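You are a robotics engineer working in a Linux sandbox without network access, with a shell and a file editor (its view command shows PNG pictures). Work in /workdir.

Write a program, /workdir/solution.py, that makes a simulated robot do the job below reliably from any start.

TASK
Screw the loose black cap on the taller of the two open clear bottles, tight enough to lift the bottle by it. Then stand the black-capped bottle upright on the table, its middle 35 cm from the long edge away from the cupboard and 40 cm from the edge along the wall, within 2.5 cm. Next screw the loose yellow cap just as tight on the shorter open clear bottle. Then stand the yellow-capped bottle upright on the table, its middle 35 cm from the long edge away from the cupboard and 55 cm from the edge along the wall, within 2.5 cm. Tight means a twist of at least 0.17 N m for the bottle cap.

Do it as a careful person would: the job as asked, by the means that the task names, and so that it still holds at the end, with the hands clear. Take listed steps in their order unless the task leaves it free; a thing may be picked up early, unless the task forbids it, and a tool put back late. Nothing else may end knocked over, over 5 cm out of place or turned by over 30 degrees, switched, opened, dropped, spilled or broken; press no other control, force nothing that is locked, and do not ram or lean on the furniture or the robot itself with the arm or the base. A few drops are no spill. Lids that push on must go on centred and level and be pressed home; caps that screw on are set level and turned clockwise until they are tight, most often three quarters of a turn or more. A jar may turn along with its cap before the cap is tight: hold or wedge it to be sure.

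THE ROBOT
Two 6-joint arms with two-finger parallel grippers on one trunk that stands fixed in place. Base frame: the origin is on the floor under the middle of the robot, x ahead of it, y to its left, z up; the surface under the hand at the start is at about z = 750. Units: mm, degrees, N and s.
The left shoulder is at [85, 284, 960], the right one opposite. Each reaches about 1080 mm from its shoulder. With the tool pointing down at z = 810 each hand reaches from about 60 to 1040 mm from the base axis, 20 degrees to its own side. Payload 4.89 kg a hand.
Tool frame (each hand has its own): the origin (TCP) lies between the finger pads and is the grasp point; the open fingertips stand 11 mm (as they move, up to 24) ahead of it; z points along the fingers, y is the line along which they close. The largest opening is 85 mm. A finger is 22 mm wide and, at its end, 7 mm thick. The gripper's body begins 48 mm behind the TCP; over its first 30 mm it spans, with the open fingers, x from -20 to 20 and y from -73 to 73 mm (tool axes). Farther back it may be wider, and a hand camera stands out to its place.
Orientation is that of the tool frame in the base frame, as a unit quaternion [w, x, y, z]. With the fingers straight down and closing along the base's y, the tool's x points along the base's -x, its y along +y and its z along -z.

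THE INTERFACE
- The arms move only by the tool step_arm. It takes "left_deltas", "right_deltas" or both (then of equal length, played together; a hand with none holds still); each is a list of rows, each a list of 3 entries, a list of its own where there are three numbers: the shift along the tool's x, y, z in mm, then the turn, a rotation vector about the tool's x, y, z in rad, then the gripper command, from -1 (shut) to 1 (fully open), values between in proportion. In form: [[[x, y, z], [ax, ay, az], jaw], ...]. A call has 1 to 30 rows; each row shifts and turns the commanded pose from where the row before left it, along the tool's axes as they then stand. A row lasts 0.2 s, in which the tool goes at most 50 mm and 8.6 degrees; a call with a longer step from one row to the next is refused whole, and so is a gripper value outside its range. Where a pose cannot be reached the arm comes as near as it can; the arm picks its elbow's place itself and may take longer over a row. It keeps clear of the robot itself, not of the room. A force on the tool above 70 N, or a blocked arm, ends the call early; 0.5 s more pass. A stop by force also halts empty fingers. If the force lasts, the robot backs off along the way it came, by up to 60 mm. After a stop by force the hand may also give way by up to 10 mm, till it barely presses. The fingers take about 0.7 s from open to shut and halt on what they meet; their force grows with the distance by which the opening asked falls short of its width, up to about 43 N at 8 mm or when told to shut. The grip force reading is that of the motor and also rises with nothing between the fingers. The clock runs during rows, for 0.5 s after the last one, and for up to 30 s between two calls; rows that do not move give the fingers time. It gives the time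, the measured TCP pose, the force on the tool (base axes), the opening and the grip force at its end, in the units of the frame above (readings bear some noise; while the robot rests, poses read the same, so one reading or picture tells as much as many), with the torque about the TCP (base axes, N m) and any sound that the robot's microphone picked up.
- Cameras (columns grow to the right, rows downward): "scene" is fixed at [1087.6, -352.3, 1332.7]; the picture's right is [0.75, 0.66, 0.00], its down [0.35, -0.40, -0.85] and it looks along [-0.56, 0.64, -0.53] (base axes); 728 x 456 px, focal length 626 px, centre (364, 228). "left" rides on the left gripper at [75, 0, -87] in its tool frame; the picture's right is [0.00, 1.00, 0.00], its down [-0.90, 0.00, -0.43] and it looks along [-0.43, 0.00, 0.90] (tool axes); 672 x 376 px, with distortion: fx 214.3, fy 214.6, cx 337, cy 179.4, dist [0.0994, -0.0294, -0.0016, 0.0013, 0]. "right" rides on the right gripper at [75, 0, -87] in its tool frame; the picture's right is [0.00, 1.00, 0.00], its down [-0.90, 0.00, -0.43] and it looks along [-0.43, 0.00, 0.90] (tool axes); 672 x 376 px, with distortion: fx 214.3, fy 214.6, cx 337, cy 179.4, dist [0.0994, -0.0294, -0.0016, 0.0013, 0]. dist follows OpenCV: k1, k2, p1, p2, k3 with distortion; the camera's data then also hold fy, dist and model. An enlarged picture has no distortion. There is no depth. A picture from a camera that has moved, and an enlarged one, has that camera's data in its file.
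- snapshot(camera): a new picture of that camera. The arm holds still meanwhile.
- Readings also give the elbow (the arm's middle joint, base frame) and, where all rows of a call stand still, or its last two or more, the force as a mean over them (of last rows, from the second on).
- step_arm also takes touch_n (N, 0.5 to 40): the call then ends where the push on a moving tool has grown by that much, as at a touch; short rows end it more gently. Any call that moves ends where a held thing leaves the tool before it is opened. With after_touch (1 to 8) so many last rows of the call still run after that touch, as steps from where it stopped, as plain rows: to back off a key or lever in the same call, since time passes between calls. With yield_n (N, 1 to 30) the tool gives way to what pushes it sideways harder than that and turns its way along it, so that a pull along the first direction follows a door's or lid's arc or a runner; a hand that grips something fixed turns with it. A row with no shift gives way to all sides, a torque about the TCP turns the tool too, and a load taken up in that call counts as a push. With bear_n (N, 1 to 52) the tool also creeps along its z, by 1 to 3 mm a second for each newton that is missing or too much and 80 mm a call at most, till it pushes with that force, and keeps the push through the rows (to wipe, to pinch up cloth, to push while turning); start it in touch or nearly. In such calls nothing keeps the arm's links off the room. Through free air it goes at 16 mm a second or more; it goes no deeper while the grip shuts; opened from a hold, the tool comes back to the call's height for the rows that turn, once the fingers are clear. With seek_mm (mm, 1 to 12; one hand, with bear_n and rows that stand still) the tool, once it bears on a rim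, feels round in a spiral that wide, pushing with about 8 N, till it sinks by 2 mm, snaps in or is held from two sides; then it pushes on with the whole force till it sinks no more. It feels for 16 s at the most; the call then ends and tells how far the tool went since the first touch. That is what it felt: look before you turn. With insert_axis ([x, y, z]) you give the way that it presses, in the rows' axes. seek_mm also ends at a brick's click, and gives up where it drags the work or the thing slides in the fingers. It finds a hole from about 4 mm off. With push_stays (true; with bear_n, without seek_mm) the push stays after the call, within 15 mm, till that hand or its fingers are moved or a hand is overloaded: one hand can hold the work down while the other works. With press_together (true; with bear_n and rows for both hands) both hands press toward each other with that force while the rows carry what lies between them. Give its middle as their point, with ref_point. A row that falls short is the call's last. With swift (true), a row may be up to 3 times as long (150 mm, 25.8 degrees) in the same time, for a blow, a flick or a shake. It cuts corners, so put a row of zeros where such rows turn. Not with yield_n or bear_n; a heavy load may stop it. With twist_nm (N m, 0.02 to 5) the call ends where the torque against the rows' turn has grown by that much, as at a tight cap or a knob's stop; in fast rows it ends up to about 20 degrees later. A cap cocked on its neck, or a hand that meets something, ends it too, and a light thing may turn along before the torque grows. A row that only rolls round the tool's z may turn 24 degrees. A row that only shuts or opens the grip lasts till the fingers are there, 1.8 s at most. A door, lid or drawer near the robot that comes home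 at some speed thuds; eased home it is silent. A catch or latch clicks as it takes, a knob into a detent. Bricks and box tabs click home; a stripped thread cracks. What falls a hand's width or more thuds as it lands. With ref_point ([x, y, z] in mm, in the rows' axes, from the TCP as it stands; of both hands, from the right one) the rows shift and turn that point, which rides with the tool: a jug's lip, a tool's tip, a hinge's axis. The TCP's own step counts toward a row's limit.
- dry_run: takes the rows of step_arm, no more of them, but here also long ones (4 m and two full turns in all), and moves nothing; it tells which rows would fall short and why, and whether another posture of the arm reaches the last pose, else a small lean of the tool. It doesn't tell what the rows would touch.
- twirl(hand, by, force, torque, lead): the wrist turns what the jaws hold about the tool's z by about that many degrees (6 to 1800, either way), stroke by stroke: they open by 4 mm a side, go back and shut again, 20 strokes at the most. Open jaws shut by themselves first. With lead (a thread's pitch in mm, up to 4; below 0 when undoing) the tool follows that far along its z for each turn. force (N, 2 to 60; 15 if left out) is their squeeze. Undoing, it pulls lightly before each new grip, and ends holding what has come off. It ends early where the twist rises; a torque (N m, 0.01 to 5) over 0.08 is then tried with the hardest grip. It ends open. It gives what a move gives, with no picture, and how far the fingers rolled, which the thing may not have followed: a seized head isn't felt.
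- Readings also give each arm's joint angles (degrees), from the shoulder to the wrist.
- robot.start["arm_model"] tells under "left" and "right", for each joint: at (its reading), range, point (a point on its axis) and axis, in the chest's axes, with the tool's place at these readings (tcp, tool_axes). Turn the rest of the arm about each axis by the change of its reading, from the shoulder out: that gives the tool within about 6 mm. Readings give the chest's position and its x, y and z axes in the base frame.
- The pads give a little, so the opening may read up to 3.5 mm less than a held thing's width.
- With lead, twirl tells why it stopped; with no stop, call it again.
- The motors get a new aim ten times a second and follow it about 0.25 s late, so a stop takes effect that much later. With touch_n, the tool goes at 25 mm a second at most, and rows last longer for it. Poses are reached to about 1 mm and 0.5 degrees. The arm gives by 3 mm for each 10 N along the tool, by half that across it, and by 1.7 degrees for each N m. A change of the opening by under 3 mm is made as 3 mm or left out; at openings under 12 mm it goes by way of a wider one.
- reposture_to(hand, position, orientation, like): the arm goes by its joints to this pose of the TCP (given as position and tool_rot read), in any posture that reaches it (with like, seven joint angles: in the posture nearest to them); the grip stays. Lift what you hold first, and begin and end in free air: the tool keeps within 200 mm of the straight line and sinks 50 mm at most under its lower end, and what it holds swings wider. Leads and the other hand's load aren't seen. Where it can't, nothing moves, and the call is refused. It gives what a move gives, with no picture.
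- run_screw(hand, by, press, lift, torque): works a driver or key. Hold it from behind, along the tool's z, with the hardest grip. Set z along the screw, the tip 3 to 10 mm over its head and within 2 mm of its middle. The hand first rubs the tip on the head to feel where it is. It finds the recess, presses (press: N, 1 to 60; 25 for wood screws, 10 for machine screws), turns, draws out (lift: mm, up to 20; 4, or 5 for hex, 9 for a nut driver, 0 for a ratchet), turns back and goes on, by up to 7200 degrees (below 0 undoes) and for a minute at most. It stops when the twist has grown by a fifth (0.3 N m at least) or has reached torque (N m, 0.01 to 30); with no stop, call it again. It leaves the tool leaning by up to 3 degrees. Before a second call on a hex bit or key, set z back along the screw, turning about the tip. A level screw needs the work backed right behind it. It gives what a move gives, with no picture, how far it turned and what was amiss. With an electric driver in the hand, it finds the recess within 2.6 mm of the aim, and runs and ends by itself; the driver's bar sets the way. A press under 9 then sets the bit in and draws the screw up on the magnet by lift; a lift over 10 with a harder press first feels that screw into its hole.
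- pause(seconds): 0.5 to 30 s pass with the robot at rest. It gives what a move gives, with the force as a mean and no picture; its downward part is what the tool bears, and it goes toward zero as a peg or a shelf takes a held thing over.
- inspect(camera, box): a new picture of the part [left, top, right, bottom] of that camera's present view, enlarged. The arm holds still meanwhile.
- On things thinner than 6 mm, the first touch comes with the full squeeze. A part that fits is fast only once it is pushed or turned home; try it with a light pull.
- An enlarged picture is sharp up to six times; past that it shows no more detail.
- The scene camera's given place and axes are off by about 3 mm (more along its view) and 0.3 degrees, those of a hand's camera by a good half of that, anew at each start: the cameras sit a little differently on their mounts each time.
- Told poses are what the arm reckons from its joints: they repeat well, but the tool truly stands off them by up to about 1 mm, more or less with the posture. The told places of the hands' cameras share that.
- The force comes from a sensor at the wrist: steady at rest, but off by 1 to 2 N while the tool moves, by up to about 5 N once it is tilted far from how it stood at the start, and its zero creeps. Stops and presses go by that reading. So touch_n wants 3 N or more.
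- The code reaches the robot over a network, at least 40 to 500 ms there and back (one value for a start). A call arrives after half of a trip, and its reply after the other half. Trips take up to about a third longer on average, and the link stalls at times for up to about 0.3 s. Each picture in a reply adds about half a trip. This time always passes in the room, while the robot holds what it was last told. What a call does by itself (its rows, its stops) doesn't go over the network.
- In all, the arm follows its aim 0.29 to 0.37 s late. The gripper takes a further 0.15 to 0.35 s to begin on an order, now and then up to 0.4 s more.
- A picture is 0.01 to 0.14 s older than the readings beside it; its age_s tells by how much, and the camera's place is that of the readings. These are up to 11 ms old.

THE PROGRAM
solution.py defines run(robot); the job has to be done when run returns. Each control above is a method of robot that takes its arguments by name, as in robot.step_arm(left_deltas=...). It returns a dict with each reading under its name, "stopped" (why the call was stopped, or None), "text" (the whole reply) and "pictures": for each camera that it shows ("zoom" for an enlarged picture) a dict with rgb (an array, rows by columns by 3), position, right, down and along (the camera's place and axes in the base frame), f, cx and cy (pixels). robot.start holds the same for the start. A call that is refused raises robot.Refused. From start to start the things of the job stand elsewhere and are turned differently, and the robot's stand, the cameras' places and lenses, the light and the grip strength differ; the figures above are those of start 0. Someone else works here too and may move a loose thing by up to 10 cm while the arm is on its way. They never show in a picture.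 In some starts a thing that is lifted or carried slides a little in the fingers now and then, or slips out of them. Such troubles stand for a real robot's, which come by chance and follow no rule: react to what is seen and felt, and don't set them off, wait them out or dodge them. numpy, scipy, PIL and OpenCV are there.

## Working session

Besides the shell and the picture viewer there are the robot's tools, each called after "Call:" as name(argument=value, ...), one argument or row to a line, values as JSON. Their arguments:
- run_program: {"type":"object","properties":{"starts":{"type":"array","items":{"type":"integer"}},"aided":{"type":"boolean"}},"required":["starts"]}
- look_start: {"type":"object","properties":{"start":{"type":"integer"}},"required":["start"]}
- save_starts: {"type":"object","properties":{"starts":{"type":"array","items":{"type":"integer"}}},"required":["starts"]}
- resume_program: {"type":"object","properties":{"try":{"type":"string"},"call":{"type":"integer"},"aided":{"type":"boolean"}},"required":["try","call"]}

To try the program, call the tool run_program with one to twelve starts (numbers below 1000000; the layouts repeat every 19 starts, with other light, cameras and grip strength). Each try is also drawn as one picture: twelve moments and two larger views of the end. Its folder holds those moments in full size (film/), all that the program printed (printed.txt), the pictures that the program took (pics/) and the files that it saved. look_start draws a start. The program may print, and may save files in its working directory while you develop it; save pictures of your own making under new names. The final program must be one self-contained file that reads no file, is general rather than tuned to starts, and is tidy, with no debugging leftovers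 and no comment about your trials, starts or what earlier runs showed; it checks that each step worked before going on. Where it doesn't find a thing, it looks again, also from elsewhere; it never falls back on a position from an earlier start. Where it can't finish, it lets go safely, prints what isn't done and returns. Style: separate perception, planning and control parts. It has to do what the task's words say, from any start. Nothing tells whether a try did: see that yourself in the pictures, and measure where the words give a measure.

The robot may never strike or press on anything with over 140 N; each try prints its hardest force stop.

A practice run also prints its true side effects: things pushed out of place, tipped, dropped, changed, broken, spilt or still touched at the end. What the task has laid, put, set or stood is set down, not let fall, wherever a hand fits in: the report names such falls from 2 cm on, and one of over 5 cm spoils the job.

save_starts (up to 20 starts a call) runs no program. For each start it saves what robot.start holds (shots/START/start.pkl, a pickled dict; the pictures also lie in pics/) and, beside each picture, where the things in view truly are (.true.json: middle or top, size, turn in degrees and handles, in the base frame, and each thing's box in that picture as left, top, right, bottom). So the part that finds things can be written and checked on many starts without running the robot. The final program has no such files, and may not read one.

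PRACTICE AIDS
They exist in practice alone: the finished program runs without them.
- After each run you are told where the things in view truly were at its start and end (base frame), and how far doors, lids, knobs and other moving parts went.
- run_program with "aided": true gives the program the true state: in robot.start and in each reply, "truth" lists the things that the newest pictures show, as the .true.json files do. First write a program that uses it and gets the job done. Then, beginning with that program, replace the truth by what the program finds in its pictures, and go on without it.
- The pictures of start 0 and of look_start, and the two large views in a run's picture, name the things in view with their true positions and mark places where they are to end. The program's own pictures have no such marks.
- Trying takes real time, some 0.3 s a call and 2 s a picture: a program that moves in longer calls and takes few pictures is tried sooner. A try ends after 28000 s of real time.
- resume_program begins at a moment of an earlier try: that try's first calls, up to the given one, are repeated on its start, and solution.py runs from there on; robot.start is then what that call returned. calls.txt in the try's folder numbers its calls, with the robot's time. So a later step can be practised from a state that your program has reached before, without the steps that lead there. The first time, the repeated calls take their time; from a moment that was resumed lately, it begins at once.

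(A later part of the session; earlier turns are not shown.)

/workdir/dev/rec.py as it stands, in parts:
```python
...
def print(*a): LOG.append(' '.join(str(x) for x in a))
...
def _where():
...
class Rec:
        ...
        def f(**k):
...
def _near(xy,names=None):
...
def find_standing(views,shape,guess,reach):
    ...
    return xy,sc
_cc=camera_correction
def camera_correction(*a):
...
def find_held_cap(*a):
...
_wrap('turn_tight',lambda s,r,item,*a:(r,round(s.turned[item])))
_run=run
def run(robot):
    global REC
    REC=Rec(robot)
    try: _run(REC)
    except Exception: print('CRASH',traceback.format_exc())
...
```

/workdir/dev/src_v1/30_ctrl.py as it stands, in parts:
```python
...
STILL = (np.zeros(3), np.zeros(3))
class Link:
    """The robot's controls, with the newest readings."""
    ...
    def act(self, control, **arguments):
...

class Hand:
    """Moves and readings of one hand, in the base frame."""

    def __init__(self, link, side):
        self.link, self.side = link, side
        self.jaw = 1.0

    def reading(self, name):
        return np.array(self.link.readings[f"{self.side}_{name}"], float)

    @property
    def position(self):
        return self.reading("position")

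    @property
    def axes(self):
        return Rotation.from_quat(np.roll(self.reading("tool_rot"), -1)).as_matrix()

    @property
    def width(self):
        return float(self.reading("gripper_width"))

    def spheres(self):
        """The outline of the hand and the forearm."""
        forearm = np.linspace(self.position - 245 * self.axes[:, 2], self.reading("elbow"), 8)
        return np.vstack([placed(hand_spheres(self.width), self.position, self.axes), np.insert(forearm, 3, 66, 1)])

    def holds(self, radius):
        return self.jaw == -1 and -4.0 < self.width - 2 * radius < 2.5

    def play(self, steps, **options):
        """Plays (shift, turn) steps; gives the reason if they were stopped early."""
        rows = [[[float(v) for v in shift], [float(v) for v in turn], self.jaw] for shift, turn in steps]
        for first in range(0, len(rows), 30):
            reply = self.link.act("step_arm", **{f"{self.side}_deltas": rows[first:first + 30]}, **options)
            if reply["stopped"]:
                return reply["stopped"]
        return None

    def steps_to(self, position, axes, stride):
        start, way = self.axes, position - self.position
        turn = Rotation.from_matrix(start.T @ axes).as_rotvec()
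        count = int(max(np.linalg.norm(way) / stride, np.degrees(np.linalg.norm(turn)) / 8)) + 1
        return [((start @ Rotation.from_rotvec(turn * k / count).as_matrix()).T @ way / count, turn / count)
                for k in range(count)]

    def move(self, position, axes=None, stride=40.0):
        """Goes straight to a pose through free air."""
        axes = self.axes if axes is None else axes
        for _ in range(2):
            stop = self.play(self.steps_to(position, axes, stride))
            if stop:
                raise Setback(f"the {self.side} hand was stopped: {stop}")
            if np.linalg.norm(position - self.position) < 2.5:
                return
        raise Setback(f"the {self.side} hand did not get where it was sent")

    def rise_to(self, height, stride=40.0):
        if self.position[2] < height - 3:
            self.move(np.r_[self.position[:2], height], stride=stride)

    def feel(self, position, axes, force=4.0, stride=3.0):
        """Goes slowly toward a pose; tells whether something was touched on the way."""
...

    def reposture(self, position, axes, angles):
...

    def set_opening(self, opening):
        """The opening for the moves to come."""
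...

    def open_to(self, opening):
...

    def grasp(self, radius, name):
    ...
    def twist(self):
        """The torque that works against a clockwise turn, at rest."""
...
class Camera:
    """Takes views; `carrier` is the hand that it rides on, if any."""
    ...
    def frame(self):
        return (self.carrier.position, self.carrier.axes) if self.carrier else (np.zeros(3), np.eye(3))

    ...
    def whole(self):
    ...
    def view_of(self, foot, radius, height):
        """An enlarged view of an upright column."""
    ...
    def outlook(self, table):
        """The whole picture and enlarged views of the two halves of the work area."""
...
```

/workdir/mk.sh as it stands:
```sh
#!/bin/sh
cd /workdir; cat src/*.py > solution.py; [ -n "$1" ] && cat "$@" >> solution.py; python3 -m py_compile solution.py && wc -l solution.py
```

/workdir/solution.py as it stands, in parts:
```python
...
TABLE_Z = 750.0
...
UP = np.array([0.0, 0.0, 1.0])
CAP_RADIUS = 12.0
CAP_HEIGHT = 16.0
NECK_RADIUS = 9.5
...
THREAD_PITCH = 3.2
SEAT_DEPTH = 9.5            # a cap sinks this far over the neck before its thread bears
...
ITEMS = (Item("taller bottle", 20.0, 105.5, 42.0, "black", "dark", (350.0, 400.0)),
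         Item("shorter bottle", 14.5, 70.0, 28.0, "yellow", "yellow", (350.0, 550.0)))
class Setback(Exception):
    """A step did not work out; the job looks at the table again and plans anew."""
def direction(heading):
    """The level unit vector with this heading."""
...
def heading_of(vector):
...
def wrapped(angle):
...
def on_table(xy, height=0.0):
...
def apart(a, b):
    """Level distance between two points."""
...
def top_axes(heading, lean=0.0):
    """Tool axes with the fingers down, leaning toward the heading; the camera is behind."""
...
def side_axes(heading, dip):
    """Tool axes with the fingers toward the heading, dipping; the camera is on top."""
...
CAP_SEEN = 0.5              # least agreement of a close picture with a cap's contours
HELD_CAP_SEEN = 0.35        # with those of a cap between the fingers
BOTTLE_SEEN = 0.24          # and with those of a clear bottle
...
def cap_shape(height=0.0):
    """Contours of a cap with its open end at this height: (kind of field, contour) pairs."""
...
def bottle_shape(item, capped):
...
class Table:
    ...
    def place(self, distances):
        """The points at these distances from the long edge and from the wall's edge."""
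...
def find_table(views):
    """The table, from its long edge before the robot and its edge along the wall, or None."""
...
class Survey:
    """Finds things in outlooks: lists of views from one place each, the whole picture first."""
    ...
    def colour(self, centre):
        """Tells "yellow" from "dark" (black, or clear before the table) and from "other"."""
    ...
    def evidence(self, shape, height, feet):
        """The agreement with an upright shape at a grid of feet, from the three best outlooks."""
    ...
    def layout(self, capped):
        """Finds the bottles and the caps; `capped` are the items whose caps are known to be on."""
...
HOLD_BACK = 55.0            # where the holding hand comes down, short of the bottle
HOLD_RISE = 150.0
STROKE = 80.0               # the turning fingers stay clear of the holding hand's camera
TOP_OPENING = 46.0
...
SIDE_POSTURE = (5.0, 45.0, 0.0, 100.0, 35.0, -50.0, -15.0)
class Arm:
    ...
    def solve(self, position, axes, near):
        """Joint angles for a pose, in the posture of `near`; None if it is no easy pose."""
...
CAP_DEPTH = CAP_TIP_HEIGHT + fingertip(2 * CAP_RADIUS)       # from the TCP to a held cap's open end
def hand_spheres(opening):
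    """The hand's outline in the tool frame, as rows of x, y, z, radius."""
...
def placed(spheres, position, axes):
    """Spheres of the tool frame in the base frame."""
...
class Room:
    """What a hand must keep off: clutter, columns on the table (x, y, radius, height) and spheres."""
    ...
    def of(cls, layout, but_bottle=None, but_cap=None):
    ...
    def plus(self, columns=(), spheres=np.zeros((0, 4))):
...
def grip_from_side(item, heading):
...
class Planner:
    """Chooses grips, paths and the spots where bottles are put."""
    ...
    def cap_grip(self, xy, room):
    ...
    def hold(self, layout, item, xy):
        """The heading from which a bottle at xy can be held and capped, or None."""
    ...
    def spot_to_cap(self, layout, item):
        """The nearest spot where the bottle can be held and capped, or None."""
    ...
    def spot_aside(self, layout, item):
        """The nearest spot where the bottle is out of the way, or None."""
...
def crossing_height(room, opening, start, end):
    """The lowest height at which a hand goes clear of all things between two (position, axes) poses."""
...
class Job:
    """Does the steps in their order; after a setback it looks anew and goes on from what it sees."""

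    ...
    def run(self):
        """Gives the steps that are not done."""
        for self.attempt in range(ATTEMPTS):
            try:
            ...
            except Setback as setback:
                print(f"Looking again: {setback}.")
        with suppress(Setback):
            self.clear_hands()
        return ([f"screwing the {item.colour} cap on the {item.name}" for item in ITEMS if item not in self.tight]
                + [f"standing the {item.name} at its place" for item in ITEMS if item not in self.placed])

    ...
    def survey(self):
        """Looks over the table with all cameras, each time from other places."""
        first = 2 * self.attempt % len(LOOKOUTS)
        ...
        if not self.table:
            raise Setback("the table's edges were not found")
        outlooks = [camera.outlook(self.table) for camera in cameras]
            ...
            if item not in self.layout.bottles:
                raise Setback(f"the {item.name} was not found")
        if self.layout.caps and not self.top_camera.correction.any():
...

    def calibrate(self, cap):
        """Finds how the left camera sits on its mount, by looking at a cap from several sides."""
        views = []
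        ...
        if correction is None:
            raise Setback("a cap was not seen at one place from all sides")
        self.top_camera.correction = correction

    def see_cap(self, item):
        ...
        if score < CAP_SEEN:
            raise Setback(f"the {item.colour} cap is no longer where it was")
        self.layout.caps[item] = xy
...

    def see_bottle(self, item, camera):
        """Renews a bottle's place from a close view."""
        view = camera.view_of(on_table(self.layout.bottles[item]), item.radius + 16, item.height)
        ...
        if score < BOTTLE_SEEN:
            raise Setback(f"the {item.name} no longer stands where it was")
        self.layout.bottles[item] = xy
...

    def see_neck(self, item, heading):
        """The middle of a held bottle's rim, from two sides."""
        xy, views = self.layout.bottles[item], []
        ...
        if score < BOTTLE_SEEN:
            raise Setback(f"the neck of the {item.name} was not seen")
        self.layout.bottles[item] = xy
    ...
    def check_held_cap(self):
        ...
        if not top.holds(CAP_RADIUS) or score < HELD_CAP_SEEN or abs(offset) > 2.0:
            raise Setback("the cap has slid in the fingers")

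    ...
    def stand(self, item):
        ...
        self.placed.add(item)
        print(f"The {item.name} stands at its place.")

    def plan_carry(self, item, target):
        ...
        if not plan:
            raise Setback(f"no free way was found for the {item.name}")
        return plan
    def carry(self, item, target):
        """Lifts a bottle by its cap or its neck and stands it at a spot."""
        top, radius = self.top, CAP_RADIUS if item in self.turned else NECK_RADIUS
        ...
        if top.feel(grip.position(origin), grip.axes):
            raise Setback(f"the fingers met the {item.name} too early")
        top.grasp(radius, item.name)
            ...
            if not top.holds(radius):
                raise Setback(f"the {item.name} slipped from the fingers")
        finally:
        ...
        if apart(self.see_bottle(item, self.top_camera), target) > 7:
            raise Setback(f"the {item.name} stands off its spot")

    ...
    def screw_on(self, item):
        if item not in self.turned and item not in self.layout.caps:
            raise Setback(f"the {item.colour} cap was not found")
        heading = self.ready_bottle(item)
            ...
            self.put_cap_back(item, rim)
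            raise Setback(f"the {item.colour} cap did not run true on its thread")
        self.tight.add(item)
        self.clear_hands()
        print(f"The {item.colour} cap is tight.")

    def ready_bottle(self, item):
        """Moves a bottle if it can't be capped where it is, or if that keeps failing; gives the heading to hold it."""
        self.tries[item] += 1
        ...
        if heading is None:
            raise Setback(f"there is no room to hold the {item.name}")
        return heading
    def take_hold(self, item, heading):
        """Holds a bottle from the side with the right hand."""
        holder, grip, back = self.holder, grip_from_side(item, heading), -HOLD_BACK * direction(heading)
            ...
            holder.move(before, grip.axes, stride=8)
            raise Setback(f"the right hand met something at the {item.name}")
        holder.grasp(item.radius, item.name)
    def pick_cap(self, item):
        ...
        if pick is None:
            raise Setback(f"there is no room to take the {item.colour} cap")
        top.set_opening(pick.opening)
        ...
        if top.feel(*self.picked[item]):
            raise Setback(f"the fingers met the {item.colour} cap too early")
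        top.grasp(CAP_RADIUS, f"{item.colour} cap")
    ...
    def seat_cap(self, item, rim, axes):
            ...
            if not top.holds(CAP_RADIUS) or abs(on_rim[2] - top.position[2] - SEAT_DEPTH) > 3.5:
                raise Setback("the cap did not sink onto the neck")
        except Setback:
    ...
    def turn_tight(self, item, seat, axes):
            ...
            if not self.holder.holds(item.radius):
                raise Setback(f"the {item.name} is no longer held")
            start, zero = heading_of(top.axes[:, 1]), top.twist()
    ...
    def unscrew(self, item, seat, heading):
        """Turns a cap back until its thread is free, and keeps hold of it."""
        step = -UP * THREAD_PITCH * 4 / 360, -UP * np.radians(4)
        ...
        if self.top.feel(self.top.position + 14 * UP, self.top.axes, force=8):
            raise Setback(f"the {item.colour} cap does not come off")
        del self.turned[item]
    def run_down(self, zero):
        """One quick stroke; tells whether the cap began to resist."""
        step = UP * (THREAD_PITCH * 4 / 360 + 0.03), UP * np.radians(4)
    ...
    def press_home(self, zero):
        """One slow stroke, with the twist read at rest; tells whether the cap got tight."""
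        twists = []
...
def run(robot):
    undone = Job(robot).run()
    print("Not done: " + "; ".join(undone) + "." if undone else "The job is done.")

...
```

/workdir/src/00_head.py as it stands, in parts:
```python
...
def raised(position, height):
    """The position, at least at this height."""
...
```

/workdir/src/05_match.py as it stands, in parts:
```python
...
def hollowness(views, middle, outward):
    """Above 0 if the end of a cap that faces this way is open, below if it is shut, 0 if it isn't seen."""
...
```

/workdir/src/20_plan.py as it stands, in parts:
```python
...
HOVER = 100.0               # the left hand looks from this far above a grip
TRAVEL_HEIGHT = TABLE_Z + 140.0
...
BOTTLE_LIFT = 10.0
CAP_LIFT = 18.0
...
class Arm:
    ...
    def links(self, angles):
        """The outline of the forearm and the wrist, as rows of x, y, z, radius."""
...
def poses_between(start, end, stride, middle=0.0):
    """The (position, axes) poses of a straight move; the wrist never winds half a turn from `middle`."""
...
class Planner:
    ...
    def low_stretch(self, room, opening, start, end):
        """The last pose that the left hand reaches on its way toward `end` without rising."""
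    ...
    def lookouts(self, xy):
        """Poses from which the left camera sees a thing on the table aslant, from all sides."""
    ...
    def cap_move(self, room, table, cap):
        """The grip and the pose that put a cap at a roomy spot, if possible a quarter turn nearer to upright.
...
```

```bash
cd /workdir; python3 - <<'EOF'
def sub(path, old, new, count=1):
    s=open(path).read(); assert old in s,(path,old[:60]); open(path,'w').write(s.replace(old,new,count))
C='src/30_ctrl.py'
s=open(C).read()
a=s.index('class Hand:'); b=s.index('    def set_opening')
s=s[:a]+'''class Hand:
    """Moves and readings of one hand, in the base frame; `middle` is the middle of its wrist's headings."""

    def __init__(self, link, side, arm, middle):
        self.link, self.side, self.arm, self.middle = link, side, arm, middle
        self.jaw = 1.0

    def reading(self, name):
        return np.array(self.link.readings[f"{self.side}_{name}"], float)

    @property
    def position(self):
        return self.reading("position")

    @property
    def axes(self):
        return Rotation.from_quat(np.roll(self.reading("tool_rot"), -1)).as_matrix()

    @property
    def pose(self):
        return self.position, self.axes

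    @property
    def width(self):
        return float(self.reading("gripper_width"))

    def spheres(self):
        return np.vstack([hand_spheres(*self.pose, self.width), self.arm.links(self.reading("joint angles"))])

    def holds(self, radius):
        return self.jaw == -1 and -4.0 < self.width - 2 * radius < 2.5

    def play(self, steps, **options):
        """Plays (shift, turn) steps; gives the reason if they were stopped early."""
        rows = [[[float(v) for v in shift], [float(v) for v in turn], self.jaw] for shift, turn in steps]
        for first in range(0, len(rows), 30):
            reply = self.link.act("step_arm", **{f"{self.side}_deltas": rows[first:first + 30]}, **options)
            if reply["stopped"]:
                return reply["stopped"]
        return None

    def steps_to(self, position, axes, stride):
        poses = poses_between(self.pose, (position, axes), stride, self.middle)
        return [(before.T @ (end - start), Rotation.from_matrix(before.T @ after).as_rotvec())
                for (start, before), (end, after) in zip(poses, poses[1:])]

    def move(self, position, axes, stride=40.0):
        """Goes straight to a pose through free air."""
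        for _ in range(2):
            stop = self.play(self.steps_to(position, axes, stride))
            if stop:
                raise Setback(f"the {self.side} hand was stopped: {stop}")
            if np.linalg.norm(position - self.position) < 2.5:
                return
        raise Setback(f"the {self.side} hand did not get where it was sent")

    def shift(self, way, stride=40.0):
        self.move(self.position + way, self.axes, stride)

    def rise_to(self, height, stride=40.0):
        if self.position[2] < height - 3:
            self.move(raised(self.position, height), self.axes, stride)

    def feel(self, position, axes, force=4.0, stride=3.0):
        """Goes slowly toward a pose; tells whether something was touched on the way."""
        return bool(self.play(self.steps_to(position, axes, stride), touch_n=force))

    def reposture(self, position, axes, posture):
        """Goes by the joints to a pose, in the arm's posture nearest to this one."""
        orientation = np.roll(Rotation.from_matrix(axes).as_quat(), 1)
        self.link.act("reposture_to", hand=self.side, position=position.tolist(),
                      orientation=orientation.tolist(), like=self.arm.solve(position, axes, posture).tolist())

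'''+s[b:]
s=s.replace("return (self.carrier.position, self.carrier.axes) if self.carrier","return self.carrier.pose if self.carrier")
open(C,'w').write(s)
EOF
cat > src/40_job.py <<'EOF'
ATTEMPTS = 40
PLACE_TOLERANCE = 14.0
SLIDE_TOLERANCE = 4.5       # a cap that sits this far off in the fingers still finds the neck
SNUG_TWIST = 0.15           # ends the free run of a cap
TIGHT_TWIST = 0.33
LEAST_TURN, MOST_TURN = 200.0, 900.0
PARKING = (np.array([540.0, -280.0, 980.0]), side_axes(50, 32))
LOOKOUTS = [(np.array(position, float), top_axes(heading, lean)) for position, heading, lean in (
    ((600, 330, 1130), -15, 15), ((760, 0, 1130), 0, 10),
    ((660, 380, 1060), -45, 20), ((600, 20, 1060), 20, 20),
    ((800, 280, 1100), 0, 0), ((700, -40, 1080), 50, 15))]


class Job:
    """Does the steps in their order; after a setback it looks anew and goes on from what it sees."""

    def __init__(self, robot):
        link, self.planner = Link(robot), Planner(robot.start)
        self.top = Hand(link, "left", self.planner.top, 0.0)
        self.holder = Hand(link, "right", self.planner.holder, 220.0)
        hands = self.top, self.holder
        self.top_camera = Camera(link, "left", hands, self.top)
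        self.holder_camera = Camera(link, "right", hands, self.holder)
        self.scene_camera = Camera(link, "scene", hands)
        self.table = self.layout = None
        self.attempt = 0
        self.holder_turned = False
        self.turned = {}        # how far each cap that sits on its neck has been turned
        self.picked = {}        # the pose at which each cap was taken from the table
        self.misses = dict.fromkeys(ITEMS, 0)       # tries to cap each bottle where it stands
        self.tight = set()
        self.placed = set()

    def run(self):
        """Gives the steps that are not done."""
        for self.attempt in range(ATTEMPTS):
            try:
                self.clear_hands()
                self.survey()
                if len(self.placed) == len(ITEMS):
                    return []
                for item in ITEMS:
                    if item not in self.tight:
                        self.screw_on(item)
                    if item not in self.placed:
                        self.stand(item)
            except Setback as setback:
                print(f"Looking again: {setback}.")
        with suppress(Setback):
            self.clear_hands()
        return ([f"screwing the {item.colour} cap on the {item.name}" for item in ITEMS if item not in self.tight]
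                + [f"standing the {item.name} at its place" for item in ITEMS if item not in self.placed])

    # Looking

    def survey(self):
        """Looks over the table with all cameras, each time from other places."""
        first = 2 * self.attempt % len(LOOKOUTS)
        self.top.move(*LOOKOUTS[first])
        self.park_holder()
        cameras = self.top_camera, self.holder_camera, self.scene_camera
        self.table = self.table or find_table([view for camera in cameras for view in (camera.first, camera.whole())])
        if not self.table:
            raise Setback("the table's edges were not found")
        outlooks = [camera.outlook(self.table) for camera in cameras]
        self.top.move(*LOOKOUTS[first + 1])
        outlooks.append(self.top_camera.outlook(self.table))
        self.layout = Survey(outlooks, self.table).layout(self.turned)
        self.turned = {item: self.turned.get(item, 0.0) for item in self.layout.capped}
        self.placed = {item for item, xy in self.layout.bottles.items()
                       if item in self.tight and apart(xy, self.table.place(item.place)) < PLACE_TOLERANCE}
        for item in ITEMS:
            if item not in self.layout.bottles:
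                raise Setback(f"the {item.name} was not found")
        if self.layout.caps and not self.top_camera.correction.any():
            self.calibrate(list(self.layout.caps.values())[-1 - self.attempt % len(self.layout.caps)])

    def calibrate(self, cap):
        """Finds how the left camera sits on its mount, by looking at a cap from several sides."""
        views = []
        for heading, beyond in ((-80, 0), (0, -60), (0, 90), (80, 0)):
            self.travel(on_table(cap, 165) + beyond * direction(heading), top_axes(heading))
            views.append(self.cap_view(cap))
        correction = camera_correction(views, cap_shape(), cap)
        if correction is None:
            raise Setback("a cap was not seen at one place from all sides")
        self.top_camera.correction = correction

    def cap_view(self, xy):
        return self.top_camera.view_of(on_table(xy), 32, CAP_HEIGHT)

    def see_cap(self, item, views):
        """Renews a loose cap's place from close views, and gives the cap."""
        cap, score = find_cap(views, self.layout.caps[item])
        if score < CAP_SEEN:
            raise Setback(f"the {item.colour} cap is no longer where it was")
        self.layout.caps[item] = cap.xy
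        return cap

    def examine_cap(self, item):
        """Finds how a loose cap stands; one that lies or isn't plain to see is looked at from all sides."""
        xy, views = self.layout.caps[item], []
        for pose in self.planner.lookouts(xy):
            self.travel(*pose)
            views.append(self.cap_view(xy))
            with suppress(Setback):
                cap = self.see_cap(item, views)
                if not cap.lying:
                    return cap
        return self.see_cap(item, views)

    def see_bottle(self, item, camera):
        """Renews a bottle's place from a close view."""
        view = camera.view_of(on_table(self.layout.bottles[item]), item.radius + 16, item.height)
        xy, score = find_standing([view], bottle_shape(item, item in self.turned), self.layout.bottles[item], 12.0)
        if score < BOTTLE_SEEN:
            raise Setback(f"the {item.name} no longer stands where it was")
        self.layout.bottles[item] = xy
        return xy

    def see_neck(self, item, heading):
        """The middle of a held bottle's rim, from two sides."""
        xy, views = self.layout.bottles[item], []
        for side in (-1, 1):
            self.travel(on_table(xy, item.height + 65), top_axes(heading + side * STROKE / 2))
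            views.append(self.top_camera.view_of(on_table(xy), item.radius + 6, item.height))
        xy, score = find_standing(views, bottle_shape(item, item in self.turned), xy, 8.0)
        if score < BOTTLE_SEEN:
            raise Setback(f"the neck of the {item.name} was not seen")
        self.layout.bottles[item] = xy
        return on_table(xy, item.height)

    def check_held_cap(self):
        """Makes sure that the cap still sits in the fingers about as it was taken."""
        top = self.top
        foot = top.position + CAP_DEPTH * top.axes[:, 2]
        offset, score = find_held_cap(self.top_camera.view_of(foot, 22, CAP_HEIGHT), foot, top.axes)
        if not top.holds(CAP_RADIUS) or score < HELD_CAP_SEEN or abs(offset) > SLIDE_TOLERANCE:
            raise Setback("the cap has slid in the fingers")

    # Getting about

    def room(self, **left_out):
        return Room.of(self.layout, **left_out).plus(self.holder.spheres())

    def travel(self, position, axes, lowest=TRAVEL_HEIGHT):
        """Takes the left hand up, across and down to a pose."""
        top = self.top
        height = self.planner.crossing_height(self.room(), top.width, top.pose, (position, axes), lowest)
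        top.rise_to(height)
        top.move(raised(position, height), axes)
        if height > position[2] + 0.5:
            top.move(position, axes, stride=25)

    def park_holder(self):
        if self.holder_turned:
            self.holder.move(*PARKING)
        else:
            self.holder.reposture(*PARKING, SIDE_POSTURE)
            self.holder_turned = True

    def clear_hands(self):
        """Opens both hands and takes them away from the things."""
        top, holder = self.top, self.holder
        if self.layout is None:
            return
        if top.width < TOP_OPENING - 4:
            top.open_to(TOP_OPENING)
        if top.position[2] < TABLE_Z + 150:
            top.shift(40 * UP, stride=12)
        self.travel(*LOOKOUTS[0])
        if holder.jaw == -1:
            holder.open_to(holder.width + 8)
            holder.open_to(holder.width + 24)
            holder.shift(-HOLD_BACK * direction(heading_of(holder.axes[:, 2])), stride=12)
        holder.rise_to(TABLE_Z + 200)
        self.park_holder()

    def set_down(self, position, axes):
        """Lowers what the left hand holds until it stands, about at this pose, and leaves it."""
        self.top.feel(position - 6 * UP, axes, force=3.5, stride=1.5)
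        self.top.open_to(self.top.width + 8)
        self.top.open_to(TOP_OPENING)
        self.top.shift(50 * UP, stride=12)

    # Standing a bottle

    def stand(self, item):
        goal = self.table.place(item.place)
        for other in ITEMS:
            if other != item and apart(self.layout.bottles[other], goal) < 70:
                self.carry(other, self.planner.spot_aside(self.layout, other))
        self.carry(item, goal)
        self.placed.add(item)
        print(f"The {item.name} stands at its place.")

    def carry(self, item, target):
        """Lifts a bottle by its cap or its neck and stands it at a spot."""
        top, radius = self.top, CAP_RADIUS if item in self.turned else NECK_RADIUS
        plan = target is not None and self.planner.carry(self.layout, item, target)
        if not plan:
            raise Setback(f"no free way was found for the {item.name}")
        grip, path = plan
        top.set_opening(grip.opening)
        self.travel(*grip.pose(path[0], HOVER))
        top.move(*grip.pose(self.see_bottle(item, self.top_camera), 35), stride=20)
        origin = self.see_bottle(item, self.top_camera)
        if top.feel(*grip.pose(origin)):
            raise Setback(f"the fingers met the {item.name} too early")
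        top.grasp(radius, item.name)
        try:
            top.move(*grip.pose(origin, BOTTLE_LIFT), stride=3)
            for xy in path[1:]:
                top.move(*grip.pose(xy, BOTTLE_LIFT), stride=14)
            if not top.holds(radius):
                raise Setback(f"the {item.name} slipped from the fingers")
        finally:
            if top.width > NECK_RADIUS:
                self.set_down(np.r_[top.position[:2], grip.pose(target)[0][2]], grip.axes)
        self.layout.bottles[item] = target
        if apart(self.see_bottle(item, self.top_camera), target) > 7:
            raise Setback(f"the {item.name} stands off its spot")

    # Fetching a cap

    def ready_cap(self, item):
        """Turns and moves a loose cap until it stands on its open end where it can be taken."""
        if item not in self.layout.caps:
            raise Setback(f"the {item.colour} cap was not found")
        for _ in range(6):
            cap, room = self.examine_cap(item), self.room(but_cap=item)
            if cap.upright and self.planner.cap_grip(room, cap.xy):
                return
            move = self.planner.cap_move(room, self.table, cap)
            if move:
                grip, (position, axes), spot = move
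                self.pick_cap(item, grip, cap.axis)
                self.travel(position + CAP_LIFT * UP, axes, lowest=TABLE_Z)
                self.set_down(position, axes)
                self.layout.caps[item] = spot
            else:
                self.clear_bottle_from(cap.xy)
        raise Setback(f"the {item.colour} cap does not stand upright")

    def clear_bottle_from(self, xy):
        item = min(ITEMS, key=lambda item: apart(self.layout.bottles[item], xy))
        if apart(self.layout.bottles[item], xy) > 100:
            raise Setback("a cap is out of reach")
        self.placed.discard(item)
        self.carry(item, self.planner.spot_aside(self.layout, item))

    def pick_cap(self, item, grip, axis):
        """Takes a loose cap with this axis, and lifts it a little."""
        top = self.top

        def pose_at_cap(lift):
            cap = self.see_cap(item, [self.cap_view(self.layout.caps[item])])
            if abs(cap.axis @ axis) < 0.95:
                raise Setback(f"the {item.colour} cap has turned")
            return grip.pose(cap.xy, lift)

        top.set_opening(grip.opening)
        self.travel(*grip.pose(self.layout.caps[item], HOVER))
        top.move(*pose_at_cap(28), stride=25)
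        self.picked[item] = pose_at_cap(0)
        if top.feel(*self.picked[item]):
            raise Setback(f"the fingers met the {item.colour} cap too early")
        top.grasp(CAP_RADIUS, f"{item.colour} cap")
        del self.layout.caps[item]
        top.shift(CAP_LIFT * UP, stride=6)

    def put_cap_back(self, item):
        position, axes = self.picked[item]
        self.top.shift(20 * UP, stride=6)
        self.travel(position + CAP_LIFT * UP, axes, lowest=TABLE_Z)
        self.set_down(position, axes)

    # Screwing a cap on

    def screw_on(self, item):
        if item not in self.turned:
            self.ready_cap(item)
        heading = self.ready_bottle(item)
        self.take_hold(item, heading)
        rim, axes = self.see_neck(item, heading), top_axes(heading + STROKE / 2)
        seat = rim + (CAP_DEPTH - SEAT_DEPTH) * UP
        if item in self.turned:
            self.reach_round_cap(item, seat, axes)
        else:
            self.seat_cap(item, rim, axes)
        if not self.turn_tight(item, seat, axes):
            self.unscrew(item, seat, heading)
            self.put_cap_back(item)
            raise Setback(f"the {item.colour} cap did not run true on its thread")
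        self.tight.add(item)
        self.clear_hands()
        print(f"The {item.colour} cap is tight.")

    def ready_bottle(self, item):
        """Moves a bottle if it can't be capped where it is, or if that keeps failing; gives the heading to hold it."""
        self.misses[item] += 1
        heading = self.planner.hold(self.layout, item, self.layout.bottles[item])
        if heading is None or self.misses[item] > 3:
            self.misses[item] = 1
            self.carry(item, self.planner.spot_to_cap(self.layout, item))
            heading = self.planner.hold(self.layout, item, self.layout.bottles[item])
        if heading is None:
            raise Setback(f"there is no room to hold the {item.name}")
        return heading

    def take_hold(self, item, heading):
        """Holds a bottle from the side with the right hand."""
        holder, grip, back = self.holder, grip_from_side(item, heading), -HOLD_BACK * direction(heading)
        self.travel(*LOOKOUTS[0])
        holder.set_opening(grip.opening)
        holder.move(*grip.pose(self.layout.bottles[item] + back[:2], HOLD_RISE))
        before = self.see_bottle(item, self.holder_camera) + back[:2]
        holder.move(*grip.pose(before, 20), stride=25)
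        holder.move(*grip.pose(before), stride=8)
        if holder.feel(*grip.pose(self.see_bottle(item, self.holder_camera)), force=6, stride=5):
            holder.move(*grip.pose(before), stride=8)
            raise Setback(f"the right hand met something at the {item.name}")
        holder.grasp(item.radius, item.name)

    def seat_cap(self, item, rim, axes):
        """Fetches a cap, low over the table, and sets it level on the neck; puts it back if that fails."""
        top, on_rim = self.top, rim + CAP_DEPTH * UP
        grip = self.planner.cap_grip(self.room(but_cap=item), self.layout.caps[item])
        if grip is None:
            raise Setback(f"there is no room to take the {item.colour} cap")
        self.pick_cap(item, grip, UP)
        try:
            top.move(*self.planner.low_stretch(self.room(), top.width, top.pose, (on_rim, axes)), stride=30)
            self.travel(on_rim + 24 * UP, axes, lowest=TABLE_Z)
            top.move(on_rim + 7 * UP, axes, stride=10)
            self.check_held_cap()
            top.feel(on_rim - (SEAT_DEPTH + 6) * UP, axes, stride=2)
            if on_rim[2] - top.position[2] < SEAT_DEPTH - SLIDE_TOLERANCE:
                top.play([STILL] * 3, bear_n=6, seek_mm=5)
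            if not top.holds(CAP_RADIUS) or abs(on_rim[2] - top.position[2] - SEAT_DEPTH) > SLIDE_TOLERANCE:
                raise Setback("the cap did not sink onto the neck")
        except Setback:
            if top.holds(CAP_RADIUS):
                self.put_cap_back(item)
            else:
                self.misses[item] = 0
            raise
        self.turned[item] = 0.0

    def reach_round_cap(self, item, seat, axes):
        """Brings the open fingers down beside a cap that sits on its neck."""
        self.top.set_opening(TOP_OPENING)
        self.top.move(seat + 25 * UP, axes, stride=12)
        if self.top.feel(seat, axes):
            raise Setback(f"the fingers met the {item.colour} cap too early")

    def regrip(self, seat, axes):
        self.top.open_to(2 * CAP_RADIUS + 9)
        self.top.move(seat, axes)
        self.top.grasp(CAP_RADIUS, "cap")

    def turn_tight(self, item, seat, axes):
        """Turns a seated cap clockwise until it is tight; tells whether it got so after a likely turn."""
        top, snug = self.top, False
        while self.turned[item] < MOST_TURN:
            self.regrip(seat, axes)
            if not self.holder.holds(item.radius):
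                raise Setback(f"the {item.name} is no longer held")
            start, zero = heading_of(top.axes[:, 1]), top.twist()
            tight = snug and self.press_home(zero)
            snug = not snug and self.run_down(zero)
            self.turned[item] += wrapped(start - heading_of(top.axes[:, 1]))
            if tight:
                return self.turned[item] > LEAST_TURN
        return False

    def run_down(self, zero):
        """One quick stroke; tells whether the cap began to resist."""
        step = UP * (THREAD_PITCH * 4 / 360 + 0.03), UP * np.radians(4)
        stopped = self.top.play([step] * int(STROKE / 4), twist_nm=SNUG_TWIST)
        return bool(stopped) or self.top.twist() - zero > 0.1

    def press_home(self, zero):
        """One slow stroke, with the twist read at rest; tells whether the cap got tight."""
        twists = []
        for _ in range(int(STROKE / 3)):
            self.top.play([(0 * UP, UP * np.radians(2))])
            twists.append(self.top.twist() - zero)
            if twists[-1] > TIGHT_TWIST:
                return True
        return np.median(twists[-8:]) > 0.22

    def unscrew(self, item, seat, heading):
        """Turns a cap back until its thread is free, and keeps hold of it."""
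        step = -UP * THREAD_PITCH * 4 / 360, -UP * np.radians(4)
        for _ in range(int(min(self.turned[item], 400) / STROKE) + 2):
            self.regrip(seat, top_axes(heading - STROKE / 2))
            self.top.play([step] * int(STROKE / 4))
        if self.top.feel(self.top.position + 14 * UP, self.top.axes, force=8):
            raise Setback(f"the {item.colour} cap does not come off")
        del self.turned[item]


def run(robot):
    undone = Job(robot).run()
    print("Not done: " + "; ".join(undone) + "." if undone else "The job is done.")
EOF
python3 - <<'EOF'
p='/workdir/dev/rec.py'; s=open(p).read()
s=s.replace('''_cc=camera_correction''','''_fc=find_cap
def find_cap(views,guess):
    global find_standing
    keep=find_standing; find_standing=_fs
    cap,sc=_fc(views,guess); find_standing=keep
    print('  ',REC.n,(lambda:_where())(),'%.2f'%sc,cap.xy,'axis',cap.axis,round(heading_of(cap.axis)),'hollow %.2f %.2f'%(hollowness(views,cap.middle,-cap.axis),hollowness(views,cap.middle,cap.axis)),'moved',cap.xy-guess[:2],_near(cap.xy,['bottle cap']))
    return cap,sc
_cand=Survey.candidates
def _candidates(self,shape,height,least):
    r=_cand(self,shape,height,least)
    if height==CAP_HEIGHT:
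        sc=self.evidence(shape,height,self.feet); pk=(sc==ndimage.maximum_filter(sc,15))&(sc>.36)
        print('   cap candidates',[(f[:2].round().astype(int).tolist(),round(float(s),2),self.colour(f+8*UP)) for s,f in sorted(zip(sc[pk],self.feet[pk]),key=lambda a:-a[0])[:7]])
    return r
Survey.candidates=_candidates
_cc=camera_correction''')
s=s.replace('''_run=run
def run(robot):
    global REC
    REC=Rec(robot)
    try: _run(REC)''','''_run=run
def run(robot):
    global REC
    REC=Rec(robot)
    try: globals().get('experiment',_run)(REC)''')
open(p,'w').write(s)
EOF
./mk.sh dev/rec.py; python3 -m pyflakes solution.py 2>/dev/null | head
```

```text
1474 solution.py
```

Call:
run_program(
  starts=[122,126,131],
  aided=true,
)

```text
start 122: the program ran to its end; ended at 542 s after 305 calls; force stops 0; side effects: none; picture: runs/011_start122/film.png
truly, at the start (base frame, mm): large travel bottle middle [828.0, 160.0, 803.0], turned 55.0 degrees; table top top [1050.0, -25.0, 750.0], turned 0.0 degrees; small travel bottle middle [789.0, -89.0, 785.0], turned 7.0 degrees; bottle cap middle [700.0, 230.0, 758.0], turned 0.0 degrees; bottle cap middle [700.0, 60.0, 758.0], turned 0.0 degrees; bottle cap middle [950.0, -330.0, 831.0], turned -85.0 degrees; jar lid middle [940.0, -200.0, 779.0], turned 0.0 degrees
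truly, at the end (base frame, mm): large travel bottle middle [930.0, 204.0, 803.0], turned 54.0 degrees; table top top [1050.0, -25.0, 750.0], turned 0.0 degrees; small travel bottle middle [929.0, 53.0, 785.0], turned 6.0 degrees; bottle cap middle [929.0, 53.0, 816.0], turned 106.0 degrees; bottle cap middle [930.0, 204.0, 851.0], turned 112.0 degrees; bottle cap middle [950.0, -330.0, 831.0], turned -85.0 degrees
truly, parts that move: white spray button slides from 0 (shut) to 5 (open) mm: -0 at the start, -0 to -0 on the way, -0 at the end; blue spray button slides from 0 (shut) to 5 (open) mm: -0 at the start, -0 to -0 on the way, -0 at the end
['The job is done.'] 540.5

start 126: the program ran to its end; ended at 1073 s after 708 calls; force stops 0; side effects: travel tipped; picture: runs/011_start126/film.png
truly, at the start (base frame, mm): large travel bottle middle [753.0, 174.0, 803.0], turned 96.0 degrees; table top top [1000.0, 25.0, 750.0], turned 0.0 degrees; small travel bottle middle [786.0, 4.0, 785.0], turned 167.0 degrees; bottle cap middle [650.0, 110.0, 758.0], turned 0.0 degrees; bottle cap middle [650.0, 280.0, 758.0], turned 0.0 degrees; jar lid middle [890.0, -150.0, 779.0], turned 0.0 degrees; travel jar middle [890.0, -150.0, 766.0], turned 0.0 degrees; bottle cap middle [900.0, -280.0, 831.0], turned -85.0 degrees
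truly, at the end (base frame, mm): large travel bottle middle [697.0, -63.0, 770.0], turned 159.0 degrees; table top top [1000.0, 25.0, 750.0], turned 0.0 degrees; small travel bottle middle [786.0, 4.0, 785.0], turned 167.0 degrees; bottle cap middle [650.0, 280.0, 758.0], turned 0.0 degrees; bottle cap middle [900.0, -280.0, 831.0], turned -85.0 degrees; medium travel bottle middle [900.0, -280.0, 793.0], turned -85.0 degrees; jar lid middle [890.0, -150.0, 779.0], turned 0.0 degrees; bottle cap middle [650.0, 110.0, 758.0], turned 0.0 degrees; travel jar middle [890.0, -150.0, 766.0], turned 0.0 degrees; kitchen scale tare button middle [854.0, -515.0, 769.0], slid to -0.0 (shut 0.0, open 2.0)
truly, parts that move: kitchen scale tare button slides from 0 (shut) to 2 (open) mm: -0 at the start, -0 to -0 on the way, -0 at the end; white spray button slides from 0 (shut) to 5 (open) mm: -0 at the start, -0 to -0 on the way, -0 at the end; blue spray button slides from 0 (shut) to 5 (open) mm: -0 at the start, -0 to -0 on the way, -0 at the end
['the taller bottle was not found.', 'the taller bottle was not found.', 'the taller bottle was not found.', 'the taller bottle was not found.', 'the taller bottle was not found.', 'Not done: screwing the black cap on the taller bottle; screwing the yellow cap on the shorter bottle'] 1072.9

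start 131: the program ran to its end; ended at 496 s after 313 calls; force stops 0; side effects: none; picture: runs/011_start131/film.png
truly, at the start (base frame, mm): large travel bottle middle [673.0, 124.0, 803.0], turned 103.0 degrees; table top top [1000.0, -25.0, 750.0], turned 0.0 degrees; small travel bottle middle [716.0, -48.0, 785.0], turned 118.0 degrees; bottle cap middle [650.0, 230.0, 758.0], turned 0.0 degrees; bottle cap middle [650.0, 60.0, 758.0], turned 0.0 degrees; white spray button middle [999.0, 446.0, 859.0], slid to -0.0 (shut 0.0, open 5.0); spray hood middle [999.0, 446.0, 856.0], turned -25.0 degrees; spray top middle [999.0, 446.0, 803.0], turned -25.0 degrees
truly, at the end (base frame, mm): large travel bottle middle [882.0, 205.0, 803.0], turned 103.0 degrees; table top top [1000.0, -25.0, 750.0], turned 0.0 degrees; small travel bottle middle [881.0, 57.0, 785.0], turned 118.0 degrees; bottle cap middle [881.0, 57.0, 816.0], turned 162.0 degrees; bottle cap middle [900.0, -330.0, 831.0], turned -85.0 degrees; bottle cap middle [882.0, 205.0, 851.0], turned 90.0 degrees; jar lid middle [890.0, -200.0, 779.0], turned 0.0 degrees; medium travel bottle middle [900.0, -330.0, 793.0], turned -85.0 degrees; travel jar middle [890.0, -200.0, 766.0], turned 0.0 degrees
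truly, parts that move: white spray button slides from 0 (shut) to 5 (open) mm: -0 at the start, -0 to -0 on the way, -0 at the end; blue spray button slides from 0 (shut) to 5 (open) mm: -0 at the start, -0 to -0 on the way, -0 at the end; pump swivel turns from 0 (shut) to 360 (open) degrees: 0 at the start, 0 to 0 on the way, 0 at the end; soap pump slides from 0 (shut) to 11 (open) mm: -0 at the start, -0 to -0 on the way, -0 at the end
['The job is done.'] 494.9
```

```bash
cd /workdir; head -32 runs/011_start126/log.txt | cut -c1-330; echo; grep -v -E "run_down|press_home" runs/011_start122/log.txt | cut -c1-260
```

```text
   cap candidates [([649, 110], 0.81, 'yellow'), ([649, 280], 0.77, 'dark'), ([791, 2], 0.45, 'dark'), ([751, 170], 0.42, 'dark')]
   18 layout t 9.5 [533.5 650.6] -0.26 {'black': array([751.3, 174.6]), 'yellow': array([783.1,   4.4])} {'yellow': array([648.5, 110. ]), 'black': array([649.3, 280. ])} [] 6945
   26 calibrate<survey 0.88 [651.4 282.2] moved [2.1 2.2] err [1.4 2.2] z 758.0 tilt 0
   26 calibrate<survey 0.87 [648.2 281.5] moved [-1.2  1.5] err [-1.8  1.5] z 758.0 tilt 0
   26 calibrate<survey 0.85 [648.2 281.9] moved [-1.1  1.8] err [-1.8  1.9] z 758.0 tilt 0
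   26 calibrate<survey 0.91 [648.1 278.7] moved [-1.2 -1.4] err [-1.9 -1.3] z 758.0 tilt 0
  correction [-1.6  1.7  0.8]
   28 see_cap<examine_cap<ready_cap<screw_on 0.91 [650.1 279.7] axis [0. 0. 1.] 0 hollow 0.00 -0.25 moved [ 0.8 -0.3] err [ 0.1 -0.3] z 758.0 tilt 0
   30 see_bottle<carry<ready_bottle<screw_on 0.48 [752.3 174.2] moved [ 1.  -0.4] err [-0.7  0.2] z 803.0 tilt 0
   32 see_bottle<carry<ready_bottle<screw_on 0.52 [752.5 174.4] moved [0.2 0.2] err [-0.5  0.4] z 803.0 tilt 0
  ! 36 54.6 carry<ready_bottle<screw_on step_arm ['stopped in row 18 (left hand): the held thing left the tool; the commanded pose is now the measured one'] [711.4, -51.3, 879.0] 0.0 85.2
Looking again: the left hand was stopped: stopped in row 18 (left hand): the held thing left the tool; the commanded pose is now the measured one.
   cap candidates [([651, 110], 0.85, 'yellow'), ([649, 280], 0.77, 'dark'), ([783, 2], 0.44, 'dark')]
   55 layout t 67.8 [533.5 650.6] -0.26 {'yellow': array([785.6,   4.4])} {'yellow': array([651., 110.]), 'black': array([649.3, 280. ])} [] 9041
Looking again: the taller bottle was not found.
   cap candidates [([649, 110], 0.85, 'yellow'), ([649, 278], 0.82, 'dark'), ([786, 2], 0.45, 'dark'), ([1000, 496], 0.37, 'dark'), ([690, -90], 0.37, 'dark')]
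   72 layout t 93.7 [533.5 650.6] -0.26 {'yellow': array([785.6,   4.4])} {'yellow': array([648.5, 110. ]), 'black': array([649.3, 277.5])} [] 5608
Looking again: the taller bottle was not found.
   cap candidates [([651, 110], 0.82, 'yellow'), ([649, 280], 0.75, 'dark'), ([786, 2], 0.48, 'dark')]
   89 layout t 118.6 [533.5 650.6] -0.26 {'yellow': array([785.5,   1.9])} {'yellow': array([651., 110.]), 'black': array([649.3, 280. ])} [] 6273
Looking again: the taller bottle was not found.
   cap candidates [([651, 110], 0.85, 'yellow'), ([649, 280], 0.78, 'dark'), ([783, 2], 0.43, 'dark')]
   106 layout t 145.9 [533.5 650.6] -0.26 {'yellow': array([785.6,   4.4])} {'yellow': array([651., 110.]), 'black': array([649.3, 280. ])} [] 8833
Looking again: the taller bottle was not found.
   cap candidates [([649, 110], 0.85, 'yellow'), ([649, 278], 0.81, 'dark'), ([786, 4], 0.45, 'dark')]
   123 layout t 171.0 [533.5 650.6] -0.26 {'yellow': array([785.6,   4.4])} {'yellow': array([648.5, 110. ]), 'black': array([649.3, 277.5])} [] 5269
Looking again: the taller bottle was not found.
   cap candidates [([651, 110], 0.82, 'yellow'), ([649, 280], 0.76, 'dark'), ([783, 2], 0.46, 'dark'), ([1025, 491], 0.37, 'dark')]
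   140 layout t 201.7 [533.5 650.6] -0.26 {'yellow': array([785.5,   1.9])} {'yellow': array([651., 110.]), 'black': array([649.3, 280. ])} [] 6517
Looking again: the taller bottle was not found.
   cap candidates [([651, 110], 0.85, 'yellow'), ([649, 280], 0.78, 'dark'), ([783, -1], 0.44, 'dark')]
   157 layout t 232.6 [533.5 650.6] -0.26 {'yellow': array([785.6,   4.4])} {'yellow': array([651., 110.]), 'black': array([649.3, 280. ])} [] 9100

   cap candidates [([697, 62], 0.84, 'yellow'), ([698, 235], 0.81, 'dark'), ([825, 159], 0.42, 'dark'), ([787, -88], 0.4, 'dark')]
   18 layout t 16.3 [580.9 604.9] -0.11 {'black': array([825.1, 164.4]), 'yellow': array([787.1, -88. ])} {'yellow': array([697.4,  62.1]), 'black': array([697.7, 234.6])} [] 4457
   27 calibrate<survey 0.88 [699.2 232.3] moved [ 1.5 -2.4] err [-0.8  2.3] z 758.0 tilt 0
   27 calibrate<survey 0.90 [698.3 230.2] moved [ 0.6 -4.4] err [-1.7  0.2] z 758.0 tilt 0
   27 calibrate<survey 0.89 [697.6 229.9] moved [-0.2 -4.7] err [-2.4 -0.1] z 758.0 tilt 0
   27 calibrate<survey 0.90 [699.9 228.9] moved [ 2.2 -5.8] err [-0.1 -1.1] z 758.0 tilt 0
  correction [0.4 1.4 2.1]
   29 see_cap<examine_cap<ready_cap<screw_on 0.89 [699.8 230.6] axis [0. 0. 1.] 0 hollow 0.00 -0.32 moved [ 2.1 -4. ] err [-0.2  0.6] z 758.0 tilt 0
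   33 see_bottle<take_hold<screw_on 0.50 [826.  159.6] moved [ 0.9 -4.8] err [-2.  -0.4] z 803.0 tilt 0
   36 see_bottle<take_hold<screw_on 0.28 [826.4 160.9] moved [0.5 1.3] err [-1.6  0.9] z 803.0 tilt 0
   42 see_neck<screw_on 0.40 [826.9 162.3] moved [0.5 1.4] err [-0.1  0.3] z 803.0 tilt 0
   45 see_cap<pose_at_cap<pick_cap<seat_cap<screw_on 0.86 [700.1 230.6] axis [0. 0. 1.] 0 hollow 0.00 -0.23 moved [ 0.3 -0. ] err [0.1 0.6] z 758.0 tilt 0
   47 see_cap<pose_at_cap<pick_cap<seat_cap<screw_on 0.88 [699.8 230.4] axis [0. 0. 1.] 0 hollow 0.00 -0.27 moved [-0.3 -0.2] err [-0.2  0.4] z 758.0 tilt 0
   55 held cap [-0.2 56.5]
  ! 57 109.8 seat_cap<screw_on step_arm ['the left tool went since the first touch: [0.0, -1.0, -9.5]', 'stopped in row 3 (left hand): it sank and bears again, or is held from two sides; the commanded pose is now the measured one'] [826.9, 161.0, 873.4] 24.4 3
   57 seat_cap [ 0.  -1.3 -8.8]
   129 turn_tight (True, 362)
The black cap is tight.
   139 see_bottle<carry<stand 0.67 [827.  162.3] moved [ 0.1 -0.1] err [0.  0.3] z 803.0 tilt 0
   141 see_bottle<carry<stand 0.67 [826.7 162.3] moved [-0.4  0.1] err [-0.3  0.3] z 803.0 tilt 0
   150 see_bottle<carry<stand 0.67 [929.9 204.3] moved [-0.2  0.2] err [-0.1  0.3] z 803.0 tilt 0
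The taller bottle stands at its place.
   152 see_cap<examine_cap<ready_cap<screw_on 0.92 [699.8  60.5] axis [0. 0. 1.] 0 hollow 0.00 -0.26 moved [ 2.4 -1.6] err [-0.2  0.5] z 758.0 tilt 0
   154 see_bottle<carry<ready_bottle<screw_on 0.43 [789.8 -89.1] moved [ 2.7 -1. ] err [ 0.8 -0.1] z 785.0 tilt 0
   156 see_bottle<carry<ready_bottle<screw_on 0.53 [789.9 -88.9] moved [0.1 0.2] err [0.9 0.1] z 785.0 tilt 0
   165 see_bottle<carry<ready_bottle<screw_on 0.49 [760.4 -74.1] moved [0.8 1.4] err [ 0.4 -0.1] z 785.0 tilt 0
   169 see_bottle<take_hold<screw_on 0.47 [757.5 -74.1] moved [-2.9  0. ] err [-2.5 -0.1] z 785.0 tilt 0
   172 see_bottle<take_hold<screw_on 0.33 [758.8 -72.6] moved [1.3 1.6] err [-1.2  1.4] z 785.0 tilt 0
   181 see_neck<screw_on 0.42 [759.2 -72.3] moved [0.5 0.3] err [0.2 0.7] z 785.0 tilt 0
   185 see_cap<pose_at_cap<pick_cap<seat_cap<screw_on 0.94 [700.   60.2] axis [0. 0. 1.] 0 hollow 0.00 -0.21 moved [ 0.2 -0.3] err [-0.   0.2] z 758.0 tilt 0
   187 see_cap<pose_at_cap<pick_cap<seat_cap<screw_on 0.92 [700.   60.4] axis [0. 0. 1.] 0 hollow 0.00 -0.28 moved [-0.   0.2] err [-0.   0.4] z 758.0 tilt 0
   195 held cap [-0.3 55.7]
  ! 197 362.3 seat_cap<screw_on step_arm ['the left tool went since the first touch: [-1.2, -1.1, -9.6]', 'stopped in row 3 (left hand): it sank and bears again, or is held from two sides; the commanded pose is now the measured one'] [758.7, -73.0, 837.0] 23.9
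   197 seat_cap [-0.5 -0.7 -9.7]
   264 turn_tight (True, 363)
The yellow cap is tight.
   276 see_bottle<carry<stand 0.64 [759.1 -73. ] moved [-0.1 -0.7] err [0.1 0. ] z 785.0 tilt 0
   278 see_bottle<carry<stand 0.55 [759.2 -73. ] moved [0.1 0. ] err [0.2 0. ] z 785.0 tilt 0
   287 see_bottle<carry<stand 0.62 [930.2  53.4] moved [ 0.3 -0.8] err [1.2 0.4] z 785.0 tilt 0
The shorter bottle stands at its place.
   305 layout t 540.5 [580.9 604.9] -0.11 {'black': array([930.2, 206.7]), 'yellow': array([929.9,  56.7])} {} ['yellow', 'black'] 7383
The job is done.
```

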